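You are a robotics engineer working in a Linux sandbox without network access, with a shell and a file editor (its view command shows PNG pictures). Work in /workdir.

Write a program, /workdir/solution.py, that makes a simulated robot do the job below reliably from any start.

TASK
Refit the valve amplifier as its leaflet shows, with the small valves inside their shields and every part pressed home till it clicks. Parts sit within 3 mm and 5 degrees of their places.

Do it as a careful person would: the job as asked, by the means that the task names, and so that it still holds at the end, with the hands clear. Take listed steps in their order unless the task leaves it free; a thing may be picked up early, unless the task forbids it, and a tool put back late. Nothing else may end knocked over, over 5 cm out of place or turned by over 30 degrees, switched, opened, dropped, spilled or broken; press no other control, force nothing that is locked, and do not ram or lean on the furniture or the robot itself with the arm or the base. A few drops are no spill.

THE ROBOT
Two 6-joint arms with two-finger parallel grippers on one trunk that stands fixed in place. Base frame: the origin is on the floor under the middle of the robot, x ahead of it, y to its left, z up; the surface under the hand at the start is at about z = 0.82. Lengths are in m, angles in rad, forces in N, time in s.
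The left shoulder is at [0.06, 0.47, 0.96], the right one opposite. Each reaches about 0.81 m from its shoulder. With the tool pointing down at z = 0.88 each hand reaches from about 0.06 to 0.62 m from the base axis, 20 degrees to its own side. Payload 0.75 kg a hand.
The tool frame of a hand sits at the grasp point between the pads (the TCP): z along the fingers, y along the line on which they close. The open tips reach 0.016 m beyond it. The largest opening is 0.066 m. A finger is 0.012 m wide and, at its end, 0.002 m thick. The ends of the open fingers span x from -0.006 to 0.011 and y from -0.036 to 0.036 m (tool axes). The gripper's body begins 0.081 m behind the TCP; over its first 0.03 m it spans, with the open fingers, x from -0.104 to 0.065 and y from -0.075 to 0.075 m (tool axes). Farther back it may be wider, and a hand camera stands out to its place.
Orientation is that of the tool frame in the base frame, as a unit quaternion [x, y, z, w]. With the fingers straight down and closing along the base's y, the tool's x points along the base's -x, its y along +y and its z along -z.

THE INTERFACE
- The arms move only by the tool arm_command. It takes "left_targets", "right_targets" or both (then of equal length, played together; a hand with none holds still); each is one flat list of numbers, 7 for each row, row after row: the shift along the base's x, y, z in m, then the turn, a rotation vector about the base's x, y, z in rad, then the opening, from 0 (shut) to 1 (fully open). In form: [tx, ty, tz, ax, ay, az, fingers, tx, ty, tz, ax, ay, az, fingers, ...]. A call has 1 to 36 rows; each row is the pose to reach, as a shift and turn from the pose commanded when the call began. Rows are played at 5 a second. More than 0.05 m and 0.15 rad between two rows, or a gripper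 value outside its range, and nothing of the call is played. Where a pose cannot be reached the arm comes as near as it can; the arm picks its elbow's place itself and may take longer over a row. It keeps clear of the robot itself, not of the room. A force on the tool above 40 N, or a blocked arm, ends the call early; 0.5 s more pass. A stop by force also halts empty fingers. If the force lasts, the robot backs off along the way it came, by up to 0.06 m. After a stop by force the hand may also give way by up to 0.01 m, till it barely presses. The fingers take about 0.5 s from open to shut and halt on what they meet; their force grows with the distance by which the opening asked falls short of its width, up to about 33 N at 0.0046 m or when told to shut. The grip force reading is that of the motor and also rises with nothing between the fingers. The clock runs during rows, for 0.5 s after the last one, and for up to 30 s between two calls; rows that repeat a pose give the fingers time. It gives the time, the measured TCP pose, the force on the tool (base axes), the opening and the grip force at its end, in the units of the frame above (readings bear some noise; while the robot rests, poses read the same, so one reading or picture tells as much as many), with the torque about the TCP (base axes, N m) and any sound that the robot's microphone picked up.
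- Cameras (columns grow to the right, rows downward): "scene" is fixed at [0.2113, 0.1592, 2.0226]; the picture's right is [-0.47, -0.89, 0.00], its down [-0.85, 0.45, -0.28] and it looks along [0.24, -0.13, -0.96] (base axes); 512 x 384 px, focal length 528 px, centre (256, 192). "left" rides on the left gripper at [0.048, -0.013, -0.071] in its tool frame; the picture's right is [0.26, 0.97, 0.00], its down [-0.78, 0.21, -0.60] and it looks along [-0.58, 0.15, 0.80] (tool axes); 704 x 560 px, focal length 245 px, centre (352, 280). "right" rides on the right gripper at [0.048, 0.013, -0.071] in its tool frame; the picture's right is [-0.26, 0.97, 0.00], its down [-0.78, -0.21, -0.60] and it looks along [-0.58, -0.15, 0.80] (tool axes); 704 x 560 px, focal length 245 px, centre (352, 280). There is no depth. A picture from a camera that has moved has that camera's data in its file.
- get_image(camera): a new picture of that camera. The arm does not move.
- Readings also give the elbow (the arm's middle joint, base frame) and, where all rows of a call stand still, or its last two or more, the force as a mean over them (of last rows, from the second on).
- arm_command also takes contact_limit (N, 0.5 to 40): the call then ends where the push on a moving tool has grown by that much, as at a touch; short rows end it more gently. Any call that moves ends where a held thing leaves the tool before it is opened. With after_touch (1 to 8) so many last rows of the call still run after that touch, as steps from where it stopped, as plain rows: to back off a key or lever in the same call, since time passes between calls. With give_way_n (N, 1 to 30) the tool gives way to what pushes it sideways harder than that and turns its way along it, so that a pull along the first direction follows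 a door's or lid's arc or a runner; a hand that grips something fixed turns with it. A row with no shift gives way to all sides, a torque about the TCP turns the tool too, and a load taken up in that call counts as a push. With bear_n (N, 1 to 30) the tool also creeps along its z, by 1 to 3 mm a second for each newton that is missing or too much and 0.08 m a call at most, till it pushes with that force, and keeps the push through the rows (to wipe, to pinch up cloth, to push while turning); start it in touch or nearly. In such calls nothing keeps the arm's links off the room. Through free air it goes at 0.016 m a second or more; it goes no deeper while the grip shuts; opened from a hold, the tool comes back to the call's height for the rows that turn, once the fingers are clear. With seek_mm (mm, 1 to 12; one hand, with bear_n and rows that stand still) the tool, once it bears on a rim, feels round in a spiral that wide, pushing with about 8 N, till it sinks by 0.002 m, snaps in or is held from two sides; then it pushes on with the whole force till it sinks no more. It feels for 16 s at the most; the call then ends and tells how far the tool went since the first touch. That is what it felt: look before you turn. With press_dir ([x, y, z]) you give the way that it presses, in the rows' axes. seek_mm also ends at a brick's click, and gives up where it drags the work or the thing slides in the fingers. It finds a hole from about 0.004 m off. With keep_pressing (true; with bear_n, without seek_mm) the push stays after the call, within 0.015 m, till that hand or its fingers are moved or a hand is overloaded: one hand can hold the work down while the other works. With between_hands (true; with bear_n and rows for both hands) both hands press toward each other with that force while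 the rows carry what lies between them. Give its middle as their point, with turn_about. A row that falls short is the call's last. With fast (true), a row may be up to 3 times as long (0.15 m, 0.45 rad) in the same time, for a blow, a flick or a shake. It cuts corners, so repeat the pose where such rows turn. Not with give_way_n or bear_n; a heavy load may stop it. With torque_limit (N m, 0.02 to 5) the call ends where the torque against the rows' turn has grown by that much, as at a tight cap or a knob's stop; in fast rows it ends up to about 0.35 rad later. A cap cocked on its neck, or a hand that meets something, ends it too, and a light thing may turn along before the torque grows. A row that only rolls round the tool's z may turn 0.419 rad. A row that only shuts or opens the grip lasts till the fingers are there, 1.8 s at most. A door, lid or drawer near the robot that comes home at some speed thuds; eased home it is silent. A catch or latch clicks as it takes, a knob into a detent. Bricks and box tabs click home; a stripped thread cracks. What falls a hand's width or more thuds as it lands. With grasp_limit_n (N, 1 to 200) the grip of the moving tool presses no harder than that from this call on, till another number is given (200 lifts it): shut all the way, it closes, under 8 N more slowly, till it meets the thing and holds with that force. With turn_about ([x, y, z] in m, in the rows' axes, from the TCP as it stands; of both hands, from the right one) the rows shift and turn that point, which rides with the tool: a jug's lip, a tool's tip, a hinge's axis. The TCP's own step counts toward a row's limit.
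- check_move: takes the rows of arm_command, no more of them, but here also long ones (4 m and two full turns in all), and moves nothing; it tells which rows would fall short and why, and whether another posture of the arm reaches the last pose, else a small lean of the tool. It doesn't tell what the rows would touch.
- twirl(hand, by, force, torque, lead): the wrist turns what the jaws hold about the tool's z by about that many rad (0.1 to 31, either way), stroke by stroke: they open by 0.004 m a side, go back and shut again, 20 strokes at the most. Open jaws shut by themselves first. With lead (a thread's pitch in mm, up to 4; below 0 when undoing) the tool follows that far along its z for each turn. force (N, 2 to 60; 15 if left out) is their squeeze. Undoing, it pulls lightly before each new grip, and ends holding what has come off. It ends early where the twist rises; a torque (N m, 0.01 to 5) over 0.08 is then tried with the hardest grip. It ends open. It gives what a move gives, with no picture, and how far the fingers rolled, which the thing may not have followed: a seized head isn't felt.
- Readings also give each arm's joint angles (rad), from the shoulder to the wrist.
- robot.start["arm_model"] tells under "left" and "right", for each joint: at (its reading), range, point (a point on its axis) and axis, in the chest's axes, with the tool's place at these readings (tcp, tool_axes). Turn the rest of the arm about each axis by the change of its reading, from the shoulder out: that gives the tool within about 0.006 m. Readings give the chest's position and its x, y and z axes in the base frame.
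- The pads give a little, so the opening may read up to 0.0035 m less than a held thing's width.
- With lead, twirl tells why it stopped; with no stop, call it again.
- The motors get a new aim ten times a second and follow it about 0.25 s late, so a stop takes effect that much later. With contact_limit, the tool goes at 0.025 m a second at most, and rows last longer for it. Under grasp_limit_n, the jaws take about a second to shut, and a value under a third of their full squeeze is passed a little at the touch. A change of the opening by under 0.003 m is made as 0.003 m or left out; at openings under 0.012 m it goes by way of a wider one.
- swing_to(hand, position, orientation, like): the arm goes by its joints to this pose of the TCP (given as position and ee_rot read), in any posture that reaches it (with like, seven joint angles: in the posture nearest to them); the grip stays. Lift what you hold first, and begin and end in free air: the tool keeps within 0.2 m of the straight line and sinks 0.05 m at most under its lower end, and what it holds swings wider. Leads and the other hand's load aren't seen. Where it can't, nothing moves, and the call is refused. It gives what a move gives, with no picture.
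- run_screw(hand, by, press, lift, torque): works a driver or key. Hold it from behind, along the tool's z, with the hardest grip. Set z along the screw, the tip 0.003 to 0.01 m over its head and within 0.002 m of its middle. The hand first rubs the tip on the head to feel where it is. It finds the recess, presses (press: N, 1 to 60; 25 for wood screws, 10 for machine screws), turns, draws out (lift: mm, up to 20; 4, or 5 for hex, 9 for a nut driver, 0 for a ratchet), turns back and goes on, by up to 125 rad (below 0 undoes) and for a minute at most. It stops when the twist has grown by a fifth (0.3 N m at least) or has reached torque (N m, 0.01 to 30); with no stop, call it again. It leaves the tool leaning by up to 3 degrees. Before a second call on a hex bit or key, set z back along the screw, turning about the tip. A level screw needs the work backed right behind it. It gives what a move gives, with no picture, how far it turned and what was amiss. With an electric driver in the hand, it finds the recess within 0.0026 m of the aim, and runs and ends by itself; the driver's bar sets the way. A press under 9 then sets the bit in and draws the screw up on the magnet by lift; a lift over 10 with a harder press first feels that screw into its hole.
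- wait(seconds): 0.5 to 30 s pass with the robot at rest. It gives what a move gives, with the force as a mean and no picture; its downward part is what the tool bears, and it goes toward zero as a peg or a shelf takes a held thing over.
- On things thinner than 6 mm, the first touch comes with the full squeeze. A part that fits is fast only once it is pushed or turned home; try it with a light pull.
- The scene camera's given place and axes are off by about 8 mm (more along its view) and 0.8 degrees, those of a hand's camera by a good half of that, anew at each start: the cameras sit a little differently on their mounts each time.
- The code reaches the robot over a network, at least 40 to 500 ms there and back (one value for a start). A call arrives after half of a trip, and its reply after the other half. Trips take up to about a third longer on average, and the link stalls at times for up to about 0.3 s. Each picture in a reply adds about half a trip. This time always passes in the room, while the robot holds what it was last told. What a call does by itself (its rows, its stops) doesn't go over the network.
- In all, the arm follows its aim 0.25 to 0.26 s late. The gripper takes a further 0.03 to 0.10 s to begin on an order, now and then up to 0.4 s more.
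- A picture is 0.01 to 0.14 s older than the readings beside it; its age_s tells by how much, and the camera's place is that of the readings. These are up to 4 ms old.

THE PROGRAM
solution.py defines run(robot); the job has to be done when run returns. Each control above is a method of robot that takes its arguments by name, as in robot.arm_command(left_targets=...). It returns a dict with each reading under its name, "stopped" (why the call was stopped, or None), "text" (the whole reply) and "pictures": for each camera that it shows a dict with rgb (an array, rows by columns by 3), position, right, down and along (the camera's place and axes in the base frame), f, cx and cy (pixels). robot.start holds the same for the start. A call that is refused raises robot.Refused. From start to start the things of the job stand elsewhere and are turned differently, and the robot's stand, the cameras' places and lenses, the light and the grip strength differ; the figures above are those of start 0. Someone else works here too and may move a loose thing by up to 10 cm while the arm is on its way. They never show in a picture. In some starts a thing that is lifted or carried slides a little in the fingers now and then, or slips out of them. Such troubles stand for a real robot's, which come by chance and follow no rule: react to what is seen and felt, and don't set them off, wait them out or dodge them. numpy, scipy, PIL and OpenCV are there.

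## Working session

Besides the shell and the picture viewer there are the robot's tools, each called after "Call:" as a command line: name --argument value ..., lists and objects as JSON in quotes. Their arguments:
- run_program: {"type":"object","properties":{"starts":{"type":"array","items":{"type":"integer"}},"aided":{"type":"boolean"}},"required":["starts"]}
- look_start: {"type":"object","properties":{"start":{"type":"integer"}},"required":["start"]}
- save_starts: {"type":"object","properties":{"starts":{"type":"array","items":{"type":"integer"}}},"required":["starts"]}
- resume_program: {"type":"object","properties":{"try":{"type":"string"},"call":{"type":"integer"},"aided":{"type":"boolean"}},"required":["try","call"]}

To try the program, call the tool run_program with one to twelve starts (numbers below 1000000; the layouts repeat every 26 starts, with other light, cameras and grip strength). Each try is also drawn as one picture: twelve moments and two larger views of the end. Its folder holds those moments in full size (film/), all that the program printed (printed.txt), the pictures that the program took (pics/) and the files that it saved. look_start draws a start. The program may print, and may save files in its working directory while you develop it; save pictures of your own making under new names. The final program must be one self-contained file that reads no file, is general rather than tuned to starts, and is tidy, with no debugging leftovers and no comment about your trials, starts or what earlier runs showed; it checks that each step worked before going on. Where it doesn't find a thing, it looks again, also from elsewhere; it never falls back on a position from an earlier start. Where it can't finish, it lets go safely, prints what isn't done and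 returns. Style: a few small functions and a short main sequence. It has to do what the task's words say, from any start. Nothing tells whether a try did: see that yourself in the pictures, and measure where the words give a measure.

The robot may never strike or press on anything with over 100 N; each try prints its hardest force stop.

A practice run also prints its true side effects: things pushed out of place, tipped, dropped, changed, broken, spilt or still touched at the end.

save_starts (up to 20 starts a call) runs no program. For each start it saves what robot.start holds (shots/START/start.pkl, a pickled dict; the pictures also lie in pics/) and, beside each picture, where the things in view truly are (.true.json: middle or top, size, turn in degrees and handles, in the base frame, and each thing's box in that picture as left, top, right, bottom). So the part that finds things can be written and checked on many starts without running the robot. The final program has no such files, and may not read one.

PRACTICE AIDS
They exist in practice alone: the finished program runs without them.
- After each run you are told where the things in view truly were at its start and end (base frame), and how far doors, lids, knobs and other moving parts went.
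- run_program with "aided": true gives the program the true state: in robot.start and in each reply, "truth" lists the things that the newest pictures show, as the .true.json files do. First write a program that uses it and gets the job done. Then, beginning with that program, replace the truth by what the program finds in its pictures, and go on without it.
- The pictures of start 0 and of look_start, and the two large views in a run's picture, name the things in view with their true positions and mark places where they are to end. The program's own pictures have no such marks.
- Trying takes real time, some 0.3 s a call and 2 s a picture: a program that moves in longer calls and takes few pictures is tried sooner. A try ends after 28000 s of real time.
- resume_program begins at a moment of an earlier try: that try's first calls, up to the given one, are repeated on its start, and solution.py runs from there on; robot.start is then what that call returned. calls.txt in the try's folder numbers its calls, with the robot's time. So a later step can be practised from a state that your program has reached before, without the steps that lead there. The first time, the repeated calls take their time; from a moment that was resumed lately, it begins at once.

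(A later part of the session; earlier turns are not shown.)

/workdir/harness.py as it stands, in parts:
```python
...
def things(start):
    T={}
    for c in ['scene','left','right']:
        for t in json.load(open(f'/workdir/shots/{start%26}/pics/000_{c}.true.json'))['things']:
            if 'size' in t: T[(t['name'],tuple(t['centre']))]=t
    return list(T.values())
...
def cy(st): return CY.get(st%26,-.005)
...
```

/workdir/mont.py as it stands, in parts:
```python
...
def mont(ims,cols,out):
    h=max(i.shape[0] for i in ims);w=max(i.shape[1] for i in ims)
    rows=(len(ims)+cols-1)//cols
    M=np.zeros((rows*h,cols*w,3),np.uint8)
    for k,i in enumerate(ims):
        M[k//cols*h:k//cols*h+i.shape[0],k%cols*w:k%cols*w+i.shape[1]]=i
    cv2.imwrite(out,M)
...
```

View /workdir/v/a.png

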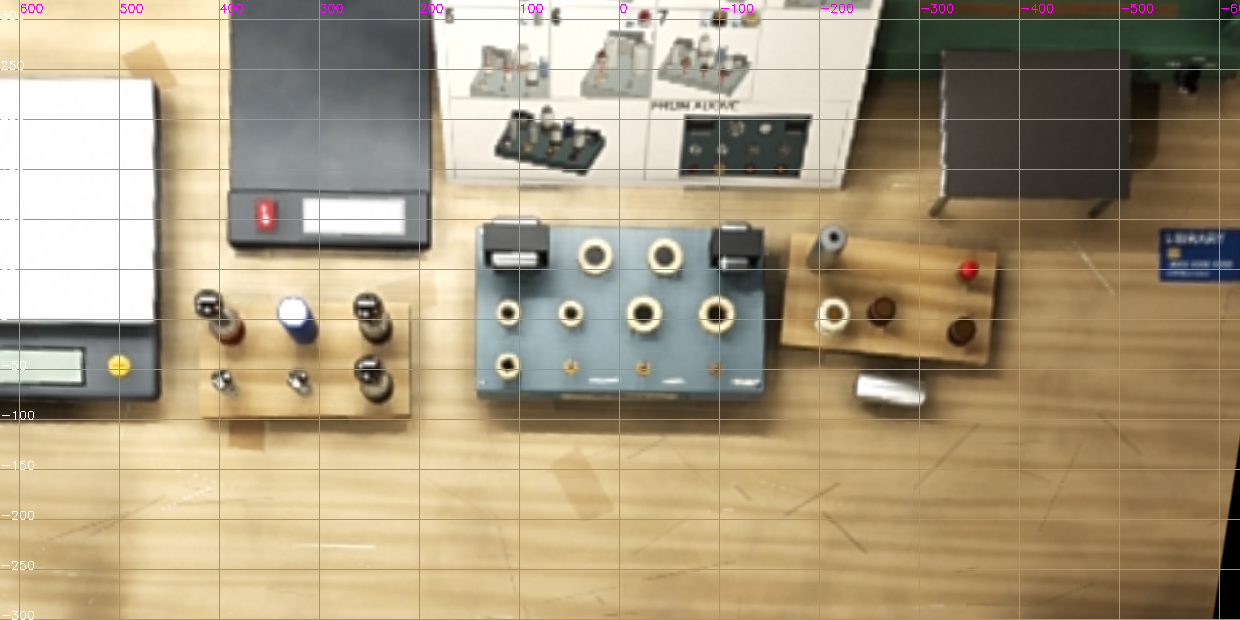

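```bash
cd /workdir; ls; wc -l src/*.py harness.py; cat src/a_geom.py src/b_arm.py
```

```text
__pycache__
am.py
ba1.py
build.py
core.py
dev.py
harness.py
kin.py
lst.py
mont.py
pics
runs
shots
solution.py
src
start0
t.py
v
vis.py
   82 src/a_geom.py
  153 src/b_arm.py
  184 src/c_calib.py
   58 harness.py
  477 total
import itertools

import cv2
import numpy as np
from scipy.ndimage import map_coordinates, maximum_filter
from scipy.optimize import least_squares
from scipy.spatial.transform import Rotation

MM = 1e-3
UP = np.array([0.0, 0.0, 1.0])
TABLE, BOARD, DECK, RING_TOP = 0.82, 0.838, 0.86, 0.87


# ---------------------------------------------------------------- geometry

def rot(vector):
    return Rotation.from_rotvec(vector).as_matrix()


def rotvec(matrix):
    return Rotation.from_matrix(matrix).as_rotvec()


def rot_y(a):
    c, s = np.cos(a), np.sin(a)
    return np.array([[c, 0, s], [0, 1, 0], [-s, 0, c]])


def rot_z(a):
    c, s = np.cos(a), np.sin(a)
    return np.array([[c, -s, 0], [s, c, 0], [0, 0, 1]])


def unit(v):
    return v / np.maximum(np.linalg.norm(v, axis=-1, keepdims=True), 1e-12)


def heading(v):
    return np.arctan2(v[1], v[0])


def tool_axes(head, lean):
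    """The tool with its jaws level, leaning from straight down toward a heading."""
    return rot_z(head) @ rot_y(np.pi - lean)


class Camera:
    """A pinhole camera with its picture."""

    def __init__(self, place, axes, focal, rgb):
        self.place, self.axes, self.focal, self.rgb = np.asarray(place, float), axes, focal, rgb
        self.middle = (np.array(rgb.shape[1::-1]) - 1) / 2

    @classmethod
    def of(cls, picture):
        axes = np.array([picture["right"], picture["down"], picture["along"]]).T
        return cls(picture["position"], rot(rotvec(axes)), picture["f"], picture["rgb"])

    def pixel(self, points):
        v = (points - self.place) @ self.axes
        return v[..., :2] / np.maximum(v[..., 2:], 1e-3) * self.focal + self.middle

    def ray(self, pixels):
        v = (np.asarray(pixels, float) - self.middle) / self.focal
        return np.concatenate([v, np.ones(v.shape[:-1] + (1,))], -1) @ self.axes.T

    def on_plane(self, pixels, z):
        d = self.ray(pixels)
        return self.place + d * ((z - self.place[2]) / d[..., 2:])

    def moved(self, turn, shift):
        return Camera(self.place + shift, rot(turn) @ self.axes, self.focal, self.rgb)

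    def sample(self, image, points):
        """The image's values where a two-dimensional array of points is seen."""
        uv = self.pixel(points).astype(np.float32)
        return cv2.remap(image, uv[..., 0], uv[..., 1], cv2.INTER_LINEAR)


def level_grid(corner, shape, z, step=MM):
    i, j = np.indices(shape)
    return np.stack([corner[0] + i * step, corner[1] + j * step, np.full(shape, z)], -1)


# ---------------------------------------------------------------- the arms

JOINT_RANGE = np.array([[-3.0, 3.0], [-1.75, 1.2], [0.3, 3.0], [-3.0, 3.0], [-1.8, 2.15], [-3.0, 3.0]])
LINKS = np.array([[0, 0, 0], [0.0595, 0, 0.3], [0, 0, 0.2], [0, 0, 0.1], [0, 0, 0.105], [0, 0, 0.095]])
LINK_MASS = np.array([0, 0.8, 0.32, 0.4, 0.25, 0.75])
FRICTION = np.array([0.0045, 0.011, 0.008, 0.003, 0.002, 0.005])
SAG = np.array([0, 0.0026, 0.002, 0.015, 0.006, 0])
MAX_OPENING = 0.066


class Arm:
    """One arm. Joint angles are true ones: the readings plus the calibrated offsets."""

    def __init__(self, robot, name):
        self.robot, self.name, self.reply = robot, name, robot.start
        self.side = 1 if name == "right" else -1
        self.shoulder = np.array([0.06, -0.47 * self.side, 0.96])
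        self.offsets, self.mount = np.zeros(6), np.zeros(6)
        self.opening = MAX_OPENING
        self.slack = np.zeros(6)
        self.aim = self.joints + self.sag(self.joints)

    def chain(self, q):
        """The tool's place and axes, and a point on and the direction of each joint's axis."""
        place, axes, points, directions = self.shoulder, np.eye(3), [], []
        for i, angle in enumerate(q):
            pitch = i in (1, 2, 4)
            points.append(place)
            directions.append(axes[:, 1] if pitch else axes[:, 2] * self.side)
            axes = axes @ (rot_y(angle) if pitch else rot_z(angle * self.side))
            place = place + axes @ LINKS[i]
        return place, axes, np.array(points), np.array(directions)

    def forward(self, q):
        return self.chain(q)[:2]

    def inverse(self, place, axes):
        """The joint angles of a tool pose with the elbow up and the wrist bent down, or None."""
        wrist = place - 0.2 * axes[:, 2] - self.shoulder
        upper, crank = np.hypot(0.0595, 0.3), np.arctan2(0.0595, 0.3)
        cosine = (wrist @ wrist - upper ** 2 - 0.09) / (0.6 * upper)
        if abs(cosine) > 1:
            return None
        bend, turn = np.arccos(cosine), heading(wrist)
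        raised = (np.arctan2(np.hypot(*wrist[:2]), wrist[2])
                  - np.arctan2(0.3 * np.sin(bend), upper + 0.3 * cosine))
        m = (rot_z(turn) @ rot_y(raised + bend)).T @ axes
        q = np.array([turn * self.side, raised - crank, bend + crank, heading(m[:, 2]) * self.side,
                      np.arccos(np.clip(m[2, 2], -1, 1)), np.arctan2(m[2, 1], -m[2, 0]) * self.side])
        return q if np.all((q > JOINT_RANGE[:, 0]) & (q < JOINT_RANGE[:, 1])) else None

    def sag(self, q):
        """How far the motors have to aim beyond q to carry the arm's weight."""
        place, _, points, directions = self.chain(q)
        middles = (points + np.vstack([points[1:], points[5]])) / 2
        moments = [np.cross(LINK_MASS[j:] @ (middles[j:] - points[j]), 9.81 * UP) for j in range(6)]
        return SAG * np.sum(moments * directions, axis=1)

    @property
    def joints(self):
        return np.delete(self.reply[self.name + "_joint angles"], 2) + self.offsets

    @property
    def width(self):
        return self.reply[self.name + "_grip_width"]

    @property
    def pose(self):
        q = self.joints
        place, axes = self.forward(q)
        return place + self.reply[self.name + "_position"] - self.forward(q - self.offsets)[0], axes

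    def true_camera(self, camera, readings, offsets, mount):
        """Where a camera truly is, given where the motors' readings put it."""
        read_place, read_axes = self.forward(readings)
        place, axes = self.forward(readings + offsets)
        local = read_axes.T @ (camera.place - read_place) + mount[3:]
        return Camera(place + axes @ local, axes @ rot(mount[:3]) @ read_axes.T @ camera.axes,
                      camera.focal, camera.rgb)

    def play(self, aims, **options):
        """Sends the motors through these aims, a row each."""
        for first in range(0, len(aims), 36):
            part, before, last_aim = aims[first:first + 36], self.joints, self.aim
            place0, axes0 = self.forward(self.aim - self.offsets)
            rows = []
            for q in part:
                place, axes = self.forward(q - self.offsets)
                rows += [*(place - place0), *rotvec(axes @ axes0.T), self.opening / MAX_OPENING]
            self.reply = self.robot.arm_command(**{self.name + "_targets": [float(x) for x in rows]}, **options)
            self.aim = part[-1]
            moved = self.joints - before
            self.slack = np.where(abs(moved) > 0.0025, np.sign(moved),
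                                  np.clip(self.slack + (self.aim - last_aim) / FRICTION, -1, 1))
            if self.reply["stopped"]:
                self.aim = self.joints + self.sag(self.joints)
                break
        return self.reply

    def paced(self, aims, step):
        """The way from the present aim through these, in rows of at most this length."""
        rows, last = [], self.aim
        for q in aims:
            poses = [self.forward(last + (q - last) * t) for t in np.linspace(0, 1, 7)]
            size = max(max(np.linalg.norm(b[0] - a[0]) / step, np.linalg.norm(rotvec(b[1] @ a[1].T)) / (3.2 * step))
                       for a, b in zip(poses, poses[1:]))
            count = int(max(6 * size, abs(q - last).max() / 0.2)) + 1
            rows += [last + (q - last) * (k + 1) / count for k in range(count)]
            last = q
        return rows

    def move(self, way, step=0.04):
        """Goes through a list of joint angles, making up for sag and friction."""
        aims, last, slack = [], self.joints, self.slack
        for q in way:
            slack = np.where(abs(q - last) > 0.002, np.sign(q - last), slack)
            aims.append(q + self.sag(q) + FRICTION * slack)
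            last = q
        rows = self.paced(aims, step)
        return self.play(rows + rows[-1:])

    def settle(self, q, tolerance=0.8 * MM, tries=6, point=np.zeros(3)):
        """Nudges the joints till a point of the tool is where it would be at q."""
        place, axes = self.forward(q)
        for _ in range(tries):
            now_place, now_axes = self.pose
            miss = np.linalg.norm(place - now_place + (axes - now_axes) @ point)
            if miss < tolerance and np.linalg.norm(rotvec(axes @ now_axes.T)) < 0.012:
                return True
            error = q - self.joints
            error[abs(error) < [0.0009, 0.0009, 0.0012, 0.003, 0.003, 0.005]] = 0
            self.play([self.aim + error + 0.8 * FRICTION * (np.sign(error) - self.slack) * (error != 0)] * 2)
        return False

    def sync(self):
        """Tells the motors their aim outright, as it is unknown at first and after a stop."""
        q = self.joints + self.sag(self.joints) - self.offsets
        place, axes = self.forward(q)
        self.reply = self.robot.swing_to(hand=self.name, position=place.tolist(), like=np.insert(q, 2, 0).tolist(),
                                         orientation=Rotation.from_matrix(axes).as_quat().tolist())
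        self.aim, self.slack = q + self.offsets, np.zeros(6)

    def grip(self, opening, **options):
        self.opening = float(np.clip(opening, 0, MAX_OPENING))
        return self.play([self.aim] * 2, **options)

    def picture(self):
        return Camera.of(self.robot.get_image(camera=self.name)["pictures"][self.name])

    def look(self):
        return self.true_camera(self.picture(), self.joints - self.offsets, self.offsets, self.mount)
```

```bash
cd /workdir; cat src/c_calib.py; cat harness.py; cat build.py; cat solution.py
```

```text
# ---------------------------------------------------------------- the chassis, which also calibrates the arms

# The ceramic sockets in the chassis's frame: x, y, outer and inner radius.
RINGS = MM * np.array([[45.3, 25.3, 15.5, 10.3], [45.3, -41.0, 15.5, 10.3], [-9.2, -21.0, 15.5, 10.3],
                       [-9.2, -90.8, 15.5, 10.3], [-9.2, 108.0, 10.6, 7.0], [-9.2, 48.5, 10.6, 7.0],
                       [-58.8, 108.0, 10.6, 7.0]])


def on_chassis(chassis, points):
    """Points of the chassis's frame in the base frame; chassis is its x, y and turn."""
    return np.asarray(points) @ rot_z(chassis[2]).T + [chassis[0], chassis[1], 0]


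def ring_tops(chassis):
    return on_chassis(chassis, np.c_[RINGS[:, :2], np.full(len(RINGS), RING_TOP)])


def ring_candidates(camera, middle, span):
    """Bright rings in a square of the sockets' plane: place (as x + iy), whether large, and likeness."""
    corner, size = np.asarray(middle[:2]) - span / 2, int(span / MM)
    red = camera.sample(camera.rgb[..., 0].astype(np.float32), level_grid(corner, (size, size), RING_TOP))
    red += 8 * (np.indices(red.shape).sum(0) % 2).astype(np.float32)
    found = []
    for large, (outer, inner) in enumerate(RINGS[[-1, 0], 2:] / MM):
        n = int(outer + 3)
        r = np.hypot(*np.mgrid[-n:n + 1, -n:n + 1])
        pattern = np.where(r < inner, 0, np.where(r < outer, 1, 0.4)).astype(np.float32)
        match = cv2.matchTemplate(red, cv2.GaussianBlur(pattern, (0, 0), 1.2), cv2.TM_CCOEFF_NORMED)
        for i, j in np.argwhere((match == maximum_filter(match, 11)) & (match > 0.45)):
            found.append((complex(*(corner + (np.array([i, j]) + n) * MM)), large, match[i, j]))
    return sorted(found, key=lambda f: -f[2])[:30]


def match_rings(camera, middle, span=0.44):
    """Which sockets are seen, and roughly at which pixels; None if their pattern is not there."""
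    found = ring_candidates(camera, middle, span)
    if len(found) < 5:
        return None
    places, large, likeness = map(np.array, zip(*found))
    model, same = RINGS[:, 0] + 1j * RINGS[:, 1], large == (RINGS[:, 2:3] > 0.012)
    best, match = 0, None
    for a, b in itertools.combinations(range(len(RINGS)), 2):
        for i, j in itertools.product(np.flatnonzero(same[a]), np.flatnonzero(same[b])):
            scale = (places[i] - places[j]) / (model[a] - model[b])
            if abs(scale - 1) > 0.35:
                continue
            gaps = abs((places[i] + scale * (model - model[a]))[:, None] - places) + ~same
            nearest, gaps = gaps.argmin(1), gaps.min(1)
            score = likeness[nearest] @ np.clip(1 - (gaps / 0.012) ** 2, 0, 1)
            if score > best:
                best, match = score, (gaps < 0.012, places[nearest])
    if match is None or match[0].sum() < 5:
        return None
    seen, places = match
    return seen, camera.pixel(np.c_[places.real, places.imag, np.full(len(places), RING_TOP)])


def find_edges(image, pixels, normals, reach):
    """Along each normal: how far off the steepest fall of the image lies, and how steep it is."""
    steps = np.arange(-reach - 1, reach + 1.01, 0.25)
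    at = pixels[:, None] + normals[:, None] * steps[:, None]
    values = map_coordinates(image, [at[..., 1], at[..., 0]], order=1, cval=np.nan)
    fall = np.nan_to_num(values[:, :-8] - values[:, 8:])
    peak, height = fall.argmax(1), fall.max(1)
    weight = np.clip(fall - 0.7 * height[:, None], 0, None) * (abs(np.arange(fall.shape[1]) - peak[:, None]) < 8)
    inside = (peak > 0) & (peak < fall.shape[1] - 1)
    return weight @ steps[4:-4] / (weight.sum(1) + 1e-9), height * inside


def ring_pixel(camera, red, top, radii):
    """The exact pixel of a socket's middle from its two rims, or None."""
    angles = np.linspace(0, 2 * np.pi, 24, endpoint=False)
    out = np.c_[np.cos(angles), np.sin(angles), 0 * angles]
    rim, away = top + np.vstack([out * radii[0], out * radii[1]]), np.vstack([out, -out])
    pixels = camera.pixel(rim)
    normals = unit(camera.pixel(rim + 1e-4 * np.cross(away, UP)) - pixels)[:, ::-1] * [1, -1]
    normals *= np.sign(np.sum((camera.pixel(rim + 1e-4 * away) - pixels) * normals, 1))[:, None]
    design = np.c_[normals, np.repeat(np.eye(2), len(out), 0)]
    fit = np.zeros(4)
    for reach in (3, 2):
        offset, height = find_edges(red, pixels + fit[:2], normals, reach)
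        offset += normals @ fit[:2]
        weight = 1.0 * (height > 12)
        for _ in range(4):
            fit = np.linalg.solve(design.T * weight @ design + 1e-3 * np.eye(4), design.T * weight @ offset)
            weight = (height > 12) / (1 + ((design @ fit - offset) / 0.5) ** 2)
    return camera.pixel(top) + fit[:2] if weight.mean() > 0.62 else None


def sight_rings(camera, chassis, which):
    """Pairs of a socket's number and its pixel, for a camera whose pose is about right."""
    red = cv2.GaussianBlur(camera.rgb[..., 0].astype(np.float32), (0, 0), 0.7)
    pixels = [(k, ring_pixel(camera, red, ring_tops(chassis)[k], RINGS[k, 2:])) for k in which]
    return [(k, pixel) for k, pixel in pixels if pixel is not None]


def search_rings(camera, chassis):
    """The same for a camera whose pose is some degrees and centimetres off."""
    match = match_rings(camera, chassis)
    if match is None:
        return []
    seen, pixels = match

    def misfit(d):
        gaps = camera.moved(d[:3], d[3:]).pixel(ring_tops(chassis)[seen]) - pixels[seen]
        return np.r_[gaps.ravel(), 15 * d[:3], 50 * d[3:]]

    d = least_squares(misfit, np.zeros(6), loss="soft_l1").x
    return sight_rings(camera.moved(d[:3], d[3:]), chassis, np.flatnonzero(seen))


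def fit_calibration(arms, chassis, sightings):
    """Sets the arms' joint offsets and camera mounts from the sightings, and gives the chassis's pose."""
    spread = np.tile([0.03] * 6 + [0.005] * 3 + [0.005] * 3, len(arms))

    def misfit(x):
        tops, gaps = ring_tops(x[:3]), [x[3:] / spread * 0.5, x[2:3] * 10]
        for arm, camera, readings, rings in sightings:
            own = x[3:].reshape(-1, 12)[arms.index(arm)]
            which, pixels = map(np.array, zip(*rings))
            gap = arm.true_camera(camera, readings, own[:6], own[6:]).pixel(tops[which]) - pixels
            gaps.append((gap - 0.7 * gap.mean(0)).ravel() * 2)
        return np.concatenate(gaps)

    x = np.concatenate([chassis] + [np.r_[arm.offsets, arm.mount] for arm in arms])
    x = least_squares(misfit, least_squares(misfit, x, x_scale=0.01).x, loss="soft_l1", x_scale=0.01).x
    for arm, own in zip(arms, x[3:].reshape(-1, 12)):
        arm.aim = arm.aim + own[:6] - arm.offsets
        arm.offsets, arm.mount = own[:6], own[6:]
    return x[:3], misfit(x)


def gaze(arm, place, target, rise=0.2, roll=0.0):
    """Joint angles that hold the tool at a place with the target in the clear part of its picture."""
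    d = np.asarray(target) - place
    lean = np.arctan2(np.hypot(d[0], d[1]), -d[2]) - rise
    return arm.inverse(np.asarray(place, float), tool_axes(heading(d), lean) @ rot_z(roll))


def calibration_view(arm, chassis, reach, aside, height, rise, roll):
    middle = on_chassis(chassis, [0, 0, RING_TOP])
    way = heading(middle - arm.shoulder) + aside * arm.side
    place = np.r_[arm.shoulder[:2] + reach * np.array([np.cos(way), np.sin(way)]), height]
    return gaze(arm, place, middle, rise, roll * arm.side)


# Reach, angle aside and height of the tool, and its rise and roll: postures that tell the offsets apart.
CALIBRATION_VIEWS = [(0.53, -0.23, 1.05, 0.5, -0.42), (0.56, -0.23, 1.09, -0.08, -0.44),
                     (0.57, 0.0, 1.04, -0.06, -0.45), (0.55, -0.26, 1.08, 0.06, 0.58),
                     (0.59, -0.04, 1.02, -0.09, 0.49), (0.49, 0.08, 1.08, -0.08, 0.55),
                     (0.55, 0.29, 1.08, 0.15, 0.48), (0.53, 0.2, 1.04, 0.3, -0.2)]


def rest_joints(arm):
    place = arm.shoulder + [0.26, -0.04 * arm.side, 0.12]
    return arm.inverse(place, tool_axes(0, 0.1))


def calibrate(arms, chassis):
    sightings = []
    for arm in arms:
        arm.sync()
        arm.move([rest_joints(arm)])
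    for arm in arms:
        for view in CALIBRATION_VIEWS:
            q = calibration_view(arm, chassis, *view)
            if q is not None:
                arm.move([q])
                camera = arm.picture()
                rings = search_rings(camera, chassis)
                if len(rings) >= 4:
                    sightings.append((arm, camera, arm.joints - arm.offsets, rings))
        arm.move([rest_joints(arm)])
    return fit_calibration(arms, chassis, sightings)[0], sightings


def find_chassis(camera):
    match = match_rings(camera, (0.55, 0.0), 0.7)
    if match is None:
        return None
    seen, pixels = match
    return np.r_[np.median((camera.on_plane(pixels, RING_TOP)[:, :2] - RINGS[:, :2])[seen], 0), 0]
import os
os.environ['OPENBLAS_NUM_THREADS']='1'
import pickle,time,json,glob,numpy as np,cv2
cv2.setNumThreads(1)
np.set_printoptions(precision=2,suppress=True,linewidth=170)
class Logged:
    """wraps the robot and writes each call to log.pkl"""
    def __init__(s,robot): s._r=robot;s.start=robot.start;s.Refused=robot.Refused;s.f=open('log.pkl','wb');s.n=0;s.np=0;s.truth=robot.start.get('truth');s.state=None
    def note(s,kind,**k): pickle.dump(dict(kind=kind,n=s.n,np=s.np,**k),s.f);s.f.flush()
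    def __getattr__(s,name):
        def call(**k):
            s.n+=1;r=getattr(s._r,name)(**k);d={a:b for a,b in r.items() if a!='pictures'}
            if 'clock' in r: s.state={a:b for a,b in d.items() if a not in('truth','text')}
            if r.get('pictures'): s.np+=1;d['pic']={a:b for a,b in r['pictures'][k['camera']].items() if a!='rgb'};d['state']=s.state
            if r.get('truth'): s.truth=r['truth']
            s.note(name,args=k,r=d);return r
        return call
def read(run):
    L=[];f=open(f'/workdir/runs/{run}/log.pkl','rb')
    try:
        while 1:L.append(pickle.load(f))
    except (EOFError,pickle.UnpicklingError): pass
    F=[x for x in sorted(glob.glob(f'/workdir/runs/{run}/pics/*.png'),key=lambda x:int(x.split('/')[-1].split('_')[0])) if '/000_' not in x]
    for e,x in zip([e for e in L if e['kind']=='get_image'],F): e['file']=x
    return L
def rgb(e): return np.ascontiguousarray(cv2.imread(e['file'])[:,:,::-1])
def things(start):
    T={}
    for c in ['scene','left','right']:
        for t in json.load(open(f'/workdir/shots/{start%26}/pics/000_{c}.true.json'))['things']:
            if 'size' in t: T[(t['name'],tuple(t['centre']))]=t
    return list(T.values())
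def which_start(): return int(os.getcwd().split('start')[-1].split('_')[0])
class Fake: pass
def views(run):
    """calibrated cameras of a run"""
    import core
    L=read(run);cal=[e for e in L if e['kind']=='cal'][-1];out=[]
    for i,e in enumerate(L):
        if e['kind']!='get_image' or 'file' not in e: continue
        h=e['args']['camera'];P=dict(e['r']['pic'],rgb=rgb(e));cam=core.Camera.of(P);r=Fake();r.start=e['r']['state'];arms={}
        for n in('left','right'):
            a=arms[n]=core.Arm(r,n);a.offsets,a.mount=cal['cal'][n]
        raw=cam
        if h!='scene': a=arms[h];cam=a.true_camera(cam,a.joints-a.offsets,a.offsets,a.mount)
        tag=L[i+1]['tag'] if i+1<len(L) and L[i+1]['kind']=='tag' else None
        out.append(dict(cam=cam,raw=raw,h=h,arms=arms,tag=tag,file=e['file'],n=e['n'],c=cal['c']))
    return out
def to_mine(p,c,cy):
    import core
    return core.on_chassis(c,np.array(p)-[.58,cy,0])
CY={2:.095,3:-.105,9:-.055,12:-.055,13:-.105,14:-.105,17:-.105,19:.045,22:-.105,23:-.055,25:-.105}
def cy(st): return CY.get(st%26,-.005)
def aim_view(cam,p,half,size=300,up=(0,0,1)):
    """virtual camera looking at p, covering +-half metres"""
    import core
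    z=core.unit(p-cam.place);x=core.unit(np.cross(z,up));y=np.cross(z,x);g=np.linspace(-half,half,size)
    return cam.sample(cam.rgb,p+g[None,:,None]*x+g[:,None,None]*y)[:,:,::-1].copy()
import glob,sys
def source(upto='z'):
    return ''.join(open(f).read() for f in sorted(glob.glob('/workdir/src/*.py')) if f.split('/')[-1][0]<=upto)
if __name__=='__main__':
    open('/workdir/core.py','w').write(source())
import sys; sys.path.insert(0,'/workdir')
from harness import *
from core import *
def run(robot):
    robot=Logged(robot);t0=time.time();st=which_start()
    arms=L,R=[Arm(robot,'left'),Arm(robot,'right')]
    c,S=calibrate(arms,find_chassis(Camera.of(robot.start['pictures']['scene'])))
    robot.note('cal',c=c,cal={a.name:(a.offsets,a.mount) for a in arms});print(c,len(S),time.time()-t0)
    def snap(a,q,tag):
        if q is None: print('none',tag);return
        a.move([q]);a.picture();robot.note('tag',tag=tag)
    if st==16:
        L.move([L.inverse(np.array([.36,.1,1.05]),tool_axes(-.9,.5))])
        for lean,roll,op in[(1.57,0,66),(1.57,1.57,66),(1.57,1.57,20),(1.57,.8,66),(1.57,-.8,66),(1.57,-1.57,66),(1.57,2.4,66),(1.57,2.95,66)]:
            q=L.inverse(np.array([.38,.02,.96]),tool_axes(-1.0,lean))
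            if q is None: q=L.forward(L.joints);q=None
            qq=np.array([.95,.55,1.75,0,-.73,roll]);L.move([qq]);L.grip(op*MM)
            p,A=L.pose;tgt=p-.07*A[:,2]
            for pl in[(.36,-.08,1.12),(.3,-.03,1.13)]:
                snap(R,gaze(R,np.array(pl),tgt,.1),('grip',roll,op))
        R.move([rest_joints(R)]);L.move([L.inverse(np.array([.3,.2,1.05]),tool_axes(-.9,.3))]);L.move([rest_joints(L)])
    else:
      for a in arms:
        for t in things(st):
            p=np.array(t['centre'])
            if not any(w in t['name'] for w in('valve','knob','jewel','capac')) or 'board' in t['name'] or (p[1]>0)!=(a is L): continue
            if t['tilt']==0 and st!=19: continue
            for dz,back,da in[(.125,.0,0),(.105,.07,-.7),(.105,.07,.7)]:
                hd=heading(p-a.shoulder)+da
                for lean in(-.1,.1,.3,.5,.7):
                    pl=np.r_[p[:2]-(back+.1*max(0,lean)*(back==0))*np.array([np.cos(hd),np.sin(hd)]),.82+dz+.01*(a is L)]
                    q=a.inverse(pl,tool_axes(hd,lean+back*4))
                    if q is not None and q[4]>.25: break
                if q is None: continue
                snap(a,q,t)
        a.move([rest_joints(a)])
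    print(time.time()-t0)
```

```bash
cd /workdir; cat lst.py; cat mont.py; python - <<'E'
import harness as H, numpy as np
for st in range(26):
    T=H.things(st); cy=H.cy(st)
    s=f'{st:2d} '
    for t in T:
        n=t['name']
        if any(w in n for w in('valve','knob','jewel','capac','shield')) and 'board' not in n and t['tilt']>5:
            c=(np.array(t['centre'])-[.58,cy,.82])*1000
            s+=f"{n[:14]}({c[0]:.0f},{c[1]:.0f},{c[2]:.0f} t{t['tilt']:.0f}) "
    print(s)
for t in H.things(16): print(t)
E
```

```text
import json,glob,sys
for s in list(range(28)):
    T={}
    for c in ['scene','left','right']:
        for t in json.load(open(f'shots/{s}/pics/000_{c}.true.json'))['things']:
            if 'size' in t: T[(t['name'],tuple(t['centre']))]=t
    o=[]
    for (n,c),t in sorted(T.items()):
        if n in('red-based valve','blue capacitor','black-based valve') and t['tilt']==0 and n!='red-based valve': continue
        if n=='small valve' and t['tilt']==0: continue
        o.append(f"{''.join(w[:2] for w in n.split())}({c[0]*1000:.0f},{c[1]*1000:.0f},{c[2]*1000:.0f} y{t['yaw']:.0f} t{t['tilt']})")
    print(s,' '.join(o))
import sys,cv2,numpy as np
def mont(ims,cols,out):
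    h=max(i.shape[0] for i in ims);w=max(i.shape[1] for i in ims)
    rows=(len(ims)+cols-1)//cols
    M=np.zeros((rows*h,cols*w,3),np.uint8)
    for k,i in enumerate(ims):
        M[k//cols*h:k//cols*h+i.shape[0],k%cols*w:k%cols*w+i.shape[1]]=i
    cv2.imwrite(out,M)
if __name__=='__main__':
    mont([cv2.imread(f) for f in sys.argv[3:]],int(sys.argv[2]),sys.argv[1])
 0 valve shield(2,-318,32 t90) valve shield(-52,-409,32 t90) red pilot jewe(-99,-366,9 t90) brown knob(104,-251,9 t180) 
 1 small valve(-104,281,10 t90) valve shield(127,-198,14 t90) valve shield(-35,-157,14 t90) brown knob(-58,-398,12 t90) 
 2 small valve(-107,388,10 t90) valve shield(63,-180,32 t89) valve shield(36,-275,32 t90) 
 3 red pilot jewe(-60,-381,9 t90) 
 4 valve shield(28,-286,32 t90) brown knob(-30,-419,12 t90) 
 5 valve shield(-51,-283,32 t90) valve shield(2,-211,32 t90) cream knob(-87,-156,17 t140) brown knob(-114,-280,12 t89) brown knob(-130,-371,9 t180) 
 6 black-based va(-139,178,15 t92) small valve(-88,384,10 t90) valve shield(46,-200,32 t90) valve shield(0,-262,32 t90) red pilot jewe(-30,-393,9 t90) cream knob(-19,-167,15 t86) 
 7 valve shield(70,-195,32 t90) valve shield(72,-254,32 t89) 
 8 valve shield(13,-208,32 t90) 
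 9 valve shield(40,-228,32 t90) 
10 small valve(-51,403,10 t90) 
11 small valve(-74,415,10 t90) valve shield(45,-320,32 t90) red pilot jewe(36,-398,9 t90) brown knob(87,-405,9 t180) brown knob(-48,-404,9 t180) 
12 valve shield(-70,-267,14 t90) 
13 valve shield(58,-191,32 t89) valve shield(48,-303,32 t90) cream knob(-74,-170,9 t180) brown knob(23,-435,9 t180) 
14 black-based va(-108,187,15 t92) valve shield(57,-190,32 t90) cream knob(-55,-157,15 t89) 
15 small valve(-86,273,10 t90) valve shield(-14,-281,32 t90) cream knob(-95,-257,15 t89) brown knob(-24,-394,12 t89) brown knob(-126,-344,9 t180) 
16 
17 valve shield(56,-371,32 t90) red pilot jewe(-66,-263,10 t90) 
18 small valve(-64,391,10 t90) valve shield(-24,-302,32 t89) valve shield(69,-204,32 t91) 
19 black-based va(-132,169,15 t92) 
20 valve shield(35,-338,32 t90) red pilot jewe(-7,-433,9 t90) 
21 valve shield(77,-187,32 t90) valve shield(64,-314,32 t89) red pilot jewe(-5,-400,9 t90) 
22 valve shield(5,-189,32 t90) brown knob(5,-434,9 t180) 
23 valve shield(32,-285,32 t90) valve shield(-139,-356,14 t90) red pilot jewe(-48,-405,9 t90) cream knob(-49,-207,15 t86) brown knob(-96,-285,9 t180) brown knob(30,-461,9 t180) 
24 small valve(-73,393,10 t90) valve shield(99,-157,14 t90) brown knob(-76,-370,9 t180) 
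25 small valve(-39,395,10 t90) valve shield(-24,-158,14 t90) 
{'name': 'red-based valve', 'centre': [0.601, 0.34, 0.878], 'size': [0.038, 0.038, 0.099], 'yaw': -100.0, 'tilt': 0, 'foot_top_z': [0.829, 0.928]}
{'name': 'blue capacitor', 'centre': [0.589, 0.269, 0.861], 'size': [0.031, 0.031, 0.065], 'yaw': -100.0, 'tilt': 0, 'foot_top_z': [0.829, 0.894]}
{'name': 'black-based valve', 'centre': [0.577, 0.198, 0.872], 'size': [0.032, 0.032, 0.086], 'yaw': -100.0, 'tilt': 0, 'foot_top_z': [0.829, 0.915]}
{'name': 'black-based valve', 'centre': [0.52, 0.208, 0.872], 'size': [0.032, 0.032, 0.086], 'yaw': -100.0, 'tilt': 0, 'foot_top_z': [0.829, 0.915]}
{'name': 'small valve', 'centre': [0.544, 0.35, 0.858], 'size': [0.021, 0.021, 0.054], 'yaw': -100.0, 'tilt': 0, 'foot_top_z': [0.831, 0.885]}
{'name': 'small valve', 'centre': [0.532, 0.279, 0.858], 'size': [0.021, 0.021, 0.054], 'yaw': -100.0, 'tilt': 0, 'foot_top_z': [0.831, 0.885]}
{'name': 'valve shield', 'centre': [0.587, -0.212, 0.87], 'size': [0.028, 0.028, 0.065], 'yaw': -80.0, 'tilt': 0, 'foot_top_z': [0.838, 0.903]}
{'name': 'valve shield', 'centre': [0.599, -0.282, 0.87], 'size': [0.028, 0.028, 0.065], 'yaw': -80.0, 'tilt': 0, 'foot_top_z': [0.838, 0.903]}
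{'name': 'red pilot jewel', 'centre': [0.611, -0.353, 0.846], 'size': [0.019, 0.019, 0.031], 'yaw': -80.0, 'tilt': 0, 'foot_top_z': [0.831, 0.862]}
{'name': 'cream knob', 'centre': [0.526, -0.239, 0.847], 'size': [0.031, 0.031, 0.018], 'yaw': 154.0, 'tilt': 0, 'foot_top_z': [0.838, 0.856], 'box': [660, 182, 699, 208]}
{'name': 'brown knob', 'centre': [0.54, -0.319, 0.847], 'size': [0.024, 0.024, 0.018], 'yaw': 43.0, 'tilt': 0, 'foot_top_z': [0.838, 0.856]}
{'name': 'brown knob', 'centre': [0.559, -0.387, 0.847], 'size': [0.024, 0.024, 0.018], 'yaw': -112.0, 'tilt': 0, 'foot_top_z': [0.838, 0.856]}
{'name': 'padded envelope', 'centre': [0.35, -0.81, 0.827], 'size': [0.16, 0.22, 0.013], 'yaw': -88.0, 'tilt': 0, 'foot_top_z': [0.82, 0.833], 'box': [148, 58, 344, 262]}
{'name': 'thank-you card', 'centre': [0.58, -0.71, 0.82], 'size': [0.105, 0.074, 0.0], 'yaw': -90.0, 'tilt': 0, 'foot_top_z': [0.82, 0.82], 'box': [338, 271, 402, 316]}
```

Call:
look_start --start 16

```text
clock: 0.0
left_position: [0.2496, 0.6582, 1.1139]
left_ee_rot: [-0.002, 1.0, -0.006, -0.005]
left_force: [0.2, 0.3, -1.0]
left_wrist_torque: [0.02, 0.02, -0.03]
left_grip_width: 0.0659
left_gripper_force: 0.0
left_joint angles: [-0.782, -0.279, 0.0, 1.686, 0.0, 1.751, -0.78]
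left_elbow: [0.0421, 0.4519, 1.265]
right_position: [0.3361, -0.7086, 1.1055]
right_ee_rot: [0.001, 1.0, 0.009, -0.01]
right_force: [-0.2, -1.1, -1.2]
right_wrist_torque: [0.0, 0.0, 0.02]
right_grip_width: 0.0659
right_gripper_force: 0.0
right_joint angles: [-0.712, 0.049, 0.0, 1.36, 0.0, 1.759, -0.712]
right_elbow: [0.1161, -0.518, 1.257]
chest position: [-0.0003, -0.0001, 0.9601]
chest axes: [[1.0, 0.0, 0.0], [0.0, 1.0, 0.0], [0.0, 0.0, 1.0]]
pictures: runs/008_start16/pics/000_scene.png, runs/008_start16/pics/000_right.png, runs/008_start16/pics/000_left.png
```

View /workdir/runs/008_start16/pics/000_scene.png

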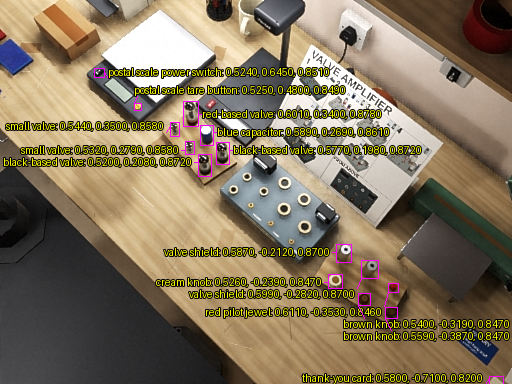

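```bash
cd /workdir; python - <<'E'
import harness as H, numpy as np, cv2
from mont import mont
seen={}
for st in range(26):
    T=H.things(st); cy=H.cy(st)
    for t in T:
        n=t['name']
        if not any(w in n for w in('valve','knob','jewel','capac','shield')):
            c=(np.array(t['centre'])-[.58,cy,.82])*1000
            seen.setdefault((n,tuple(np.round(c)),tuple(t['size'])),[]).append(st)
for k,v in seen.items(): print(k[0],[float(x) for x in k[1]],k[2],v)
mont([cv2.imread(f'shots/{s}/pics/000_scene.png') for s in (1,5,14,23)],2,'v/a.png')
E
```

```text
amplifier chassis [0.0, 0.0, 44.0] (0.28, 0.16, 0.088) [0, 1, 2, 3, 5, 6, 7, 9, 10, 13, 17, 20, 21, 22, 23]
padded envelope [-230.0, -805.0, 7.0] (0.16, 0.22, 0.013) [2, 4, 8, 11, 12, 14, 15, 16, 18, 19, 24, 25]
thank-you card [0.0, -705.0, 0.0] (0.105, 0.074, 0.0) [2, 4, 8, 11, 12, 14, 15, 16, 18, 19, 24, 25]
parcel [-270.0, -1045.0, 25.0] (0.14, 0.1, 0.05) [2, 8, 11, 18, 19]
postal scale [70.0, 565.0, 23.0] (0.235, 0.31, 0.046) [3, 20, 22, 23]
thank-you card [85.0, -725.0, 0.0] (0.105, 0.074, 0.0) [4, 18, 19]
plastic card [70.0, -585.0, 0.0] (0.086, 0.054, 0.001) [18]
```

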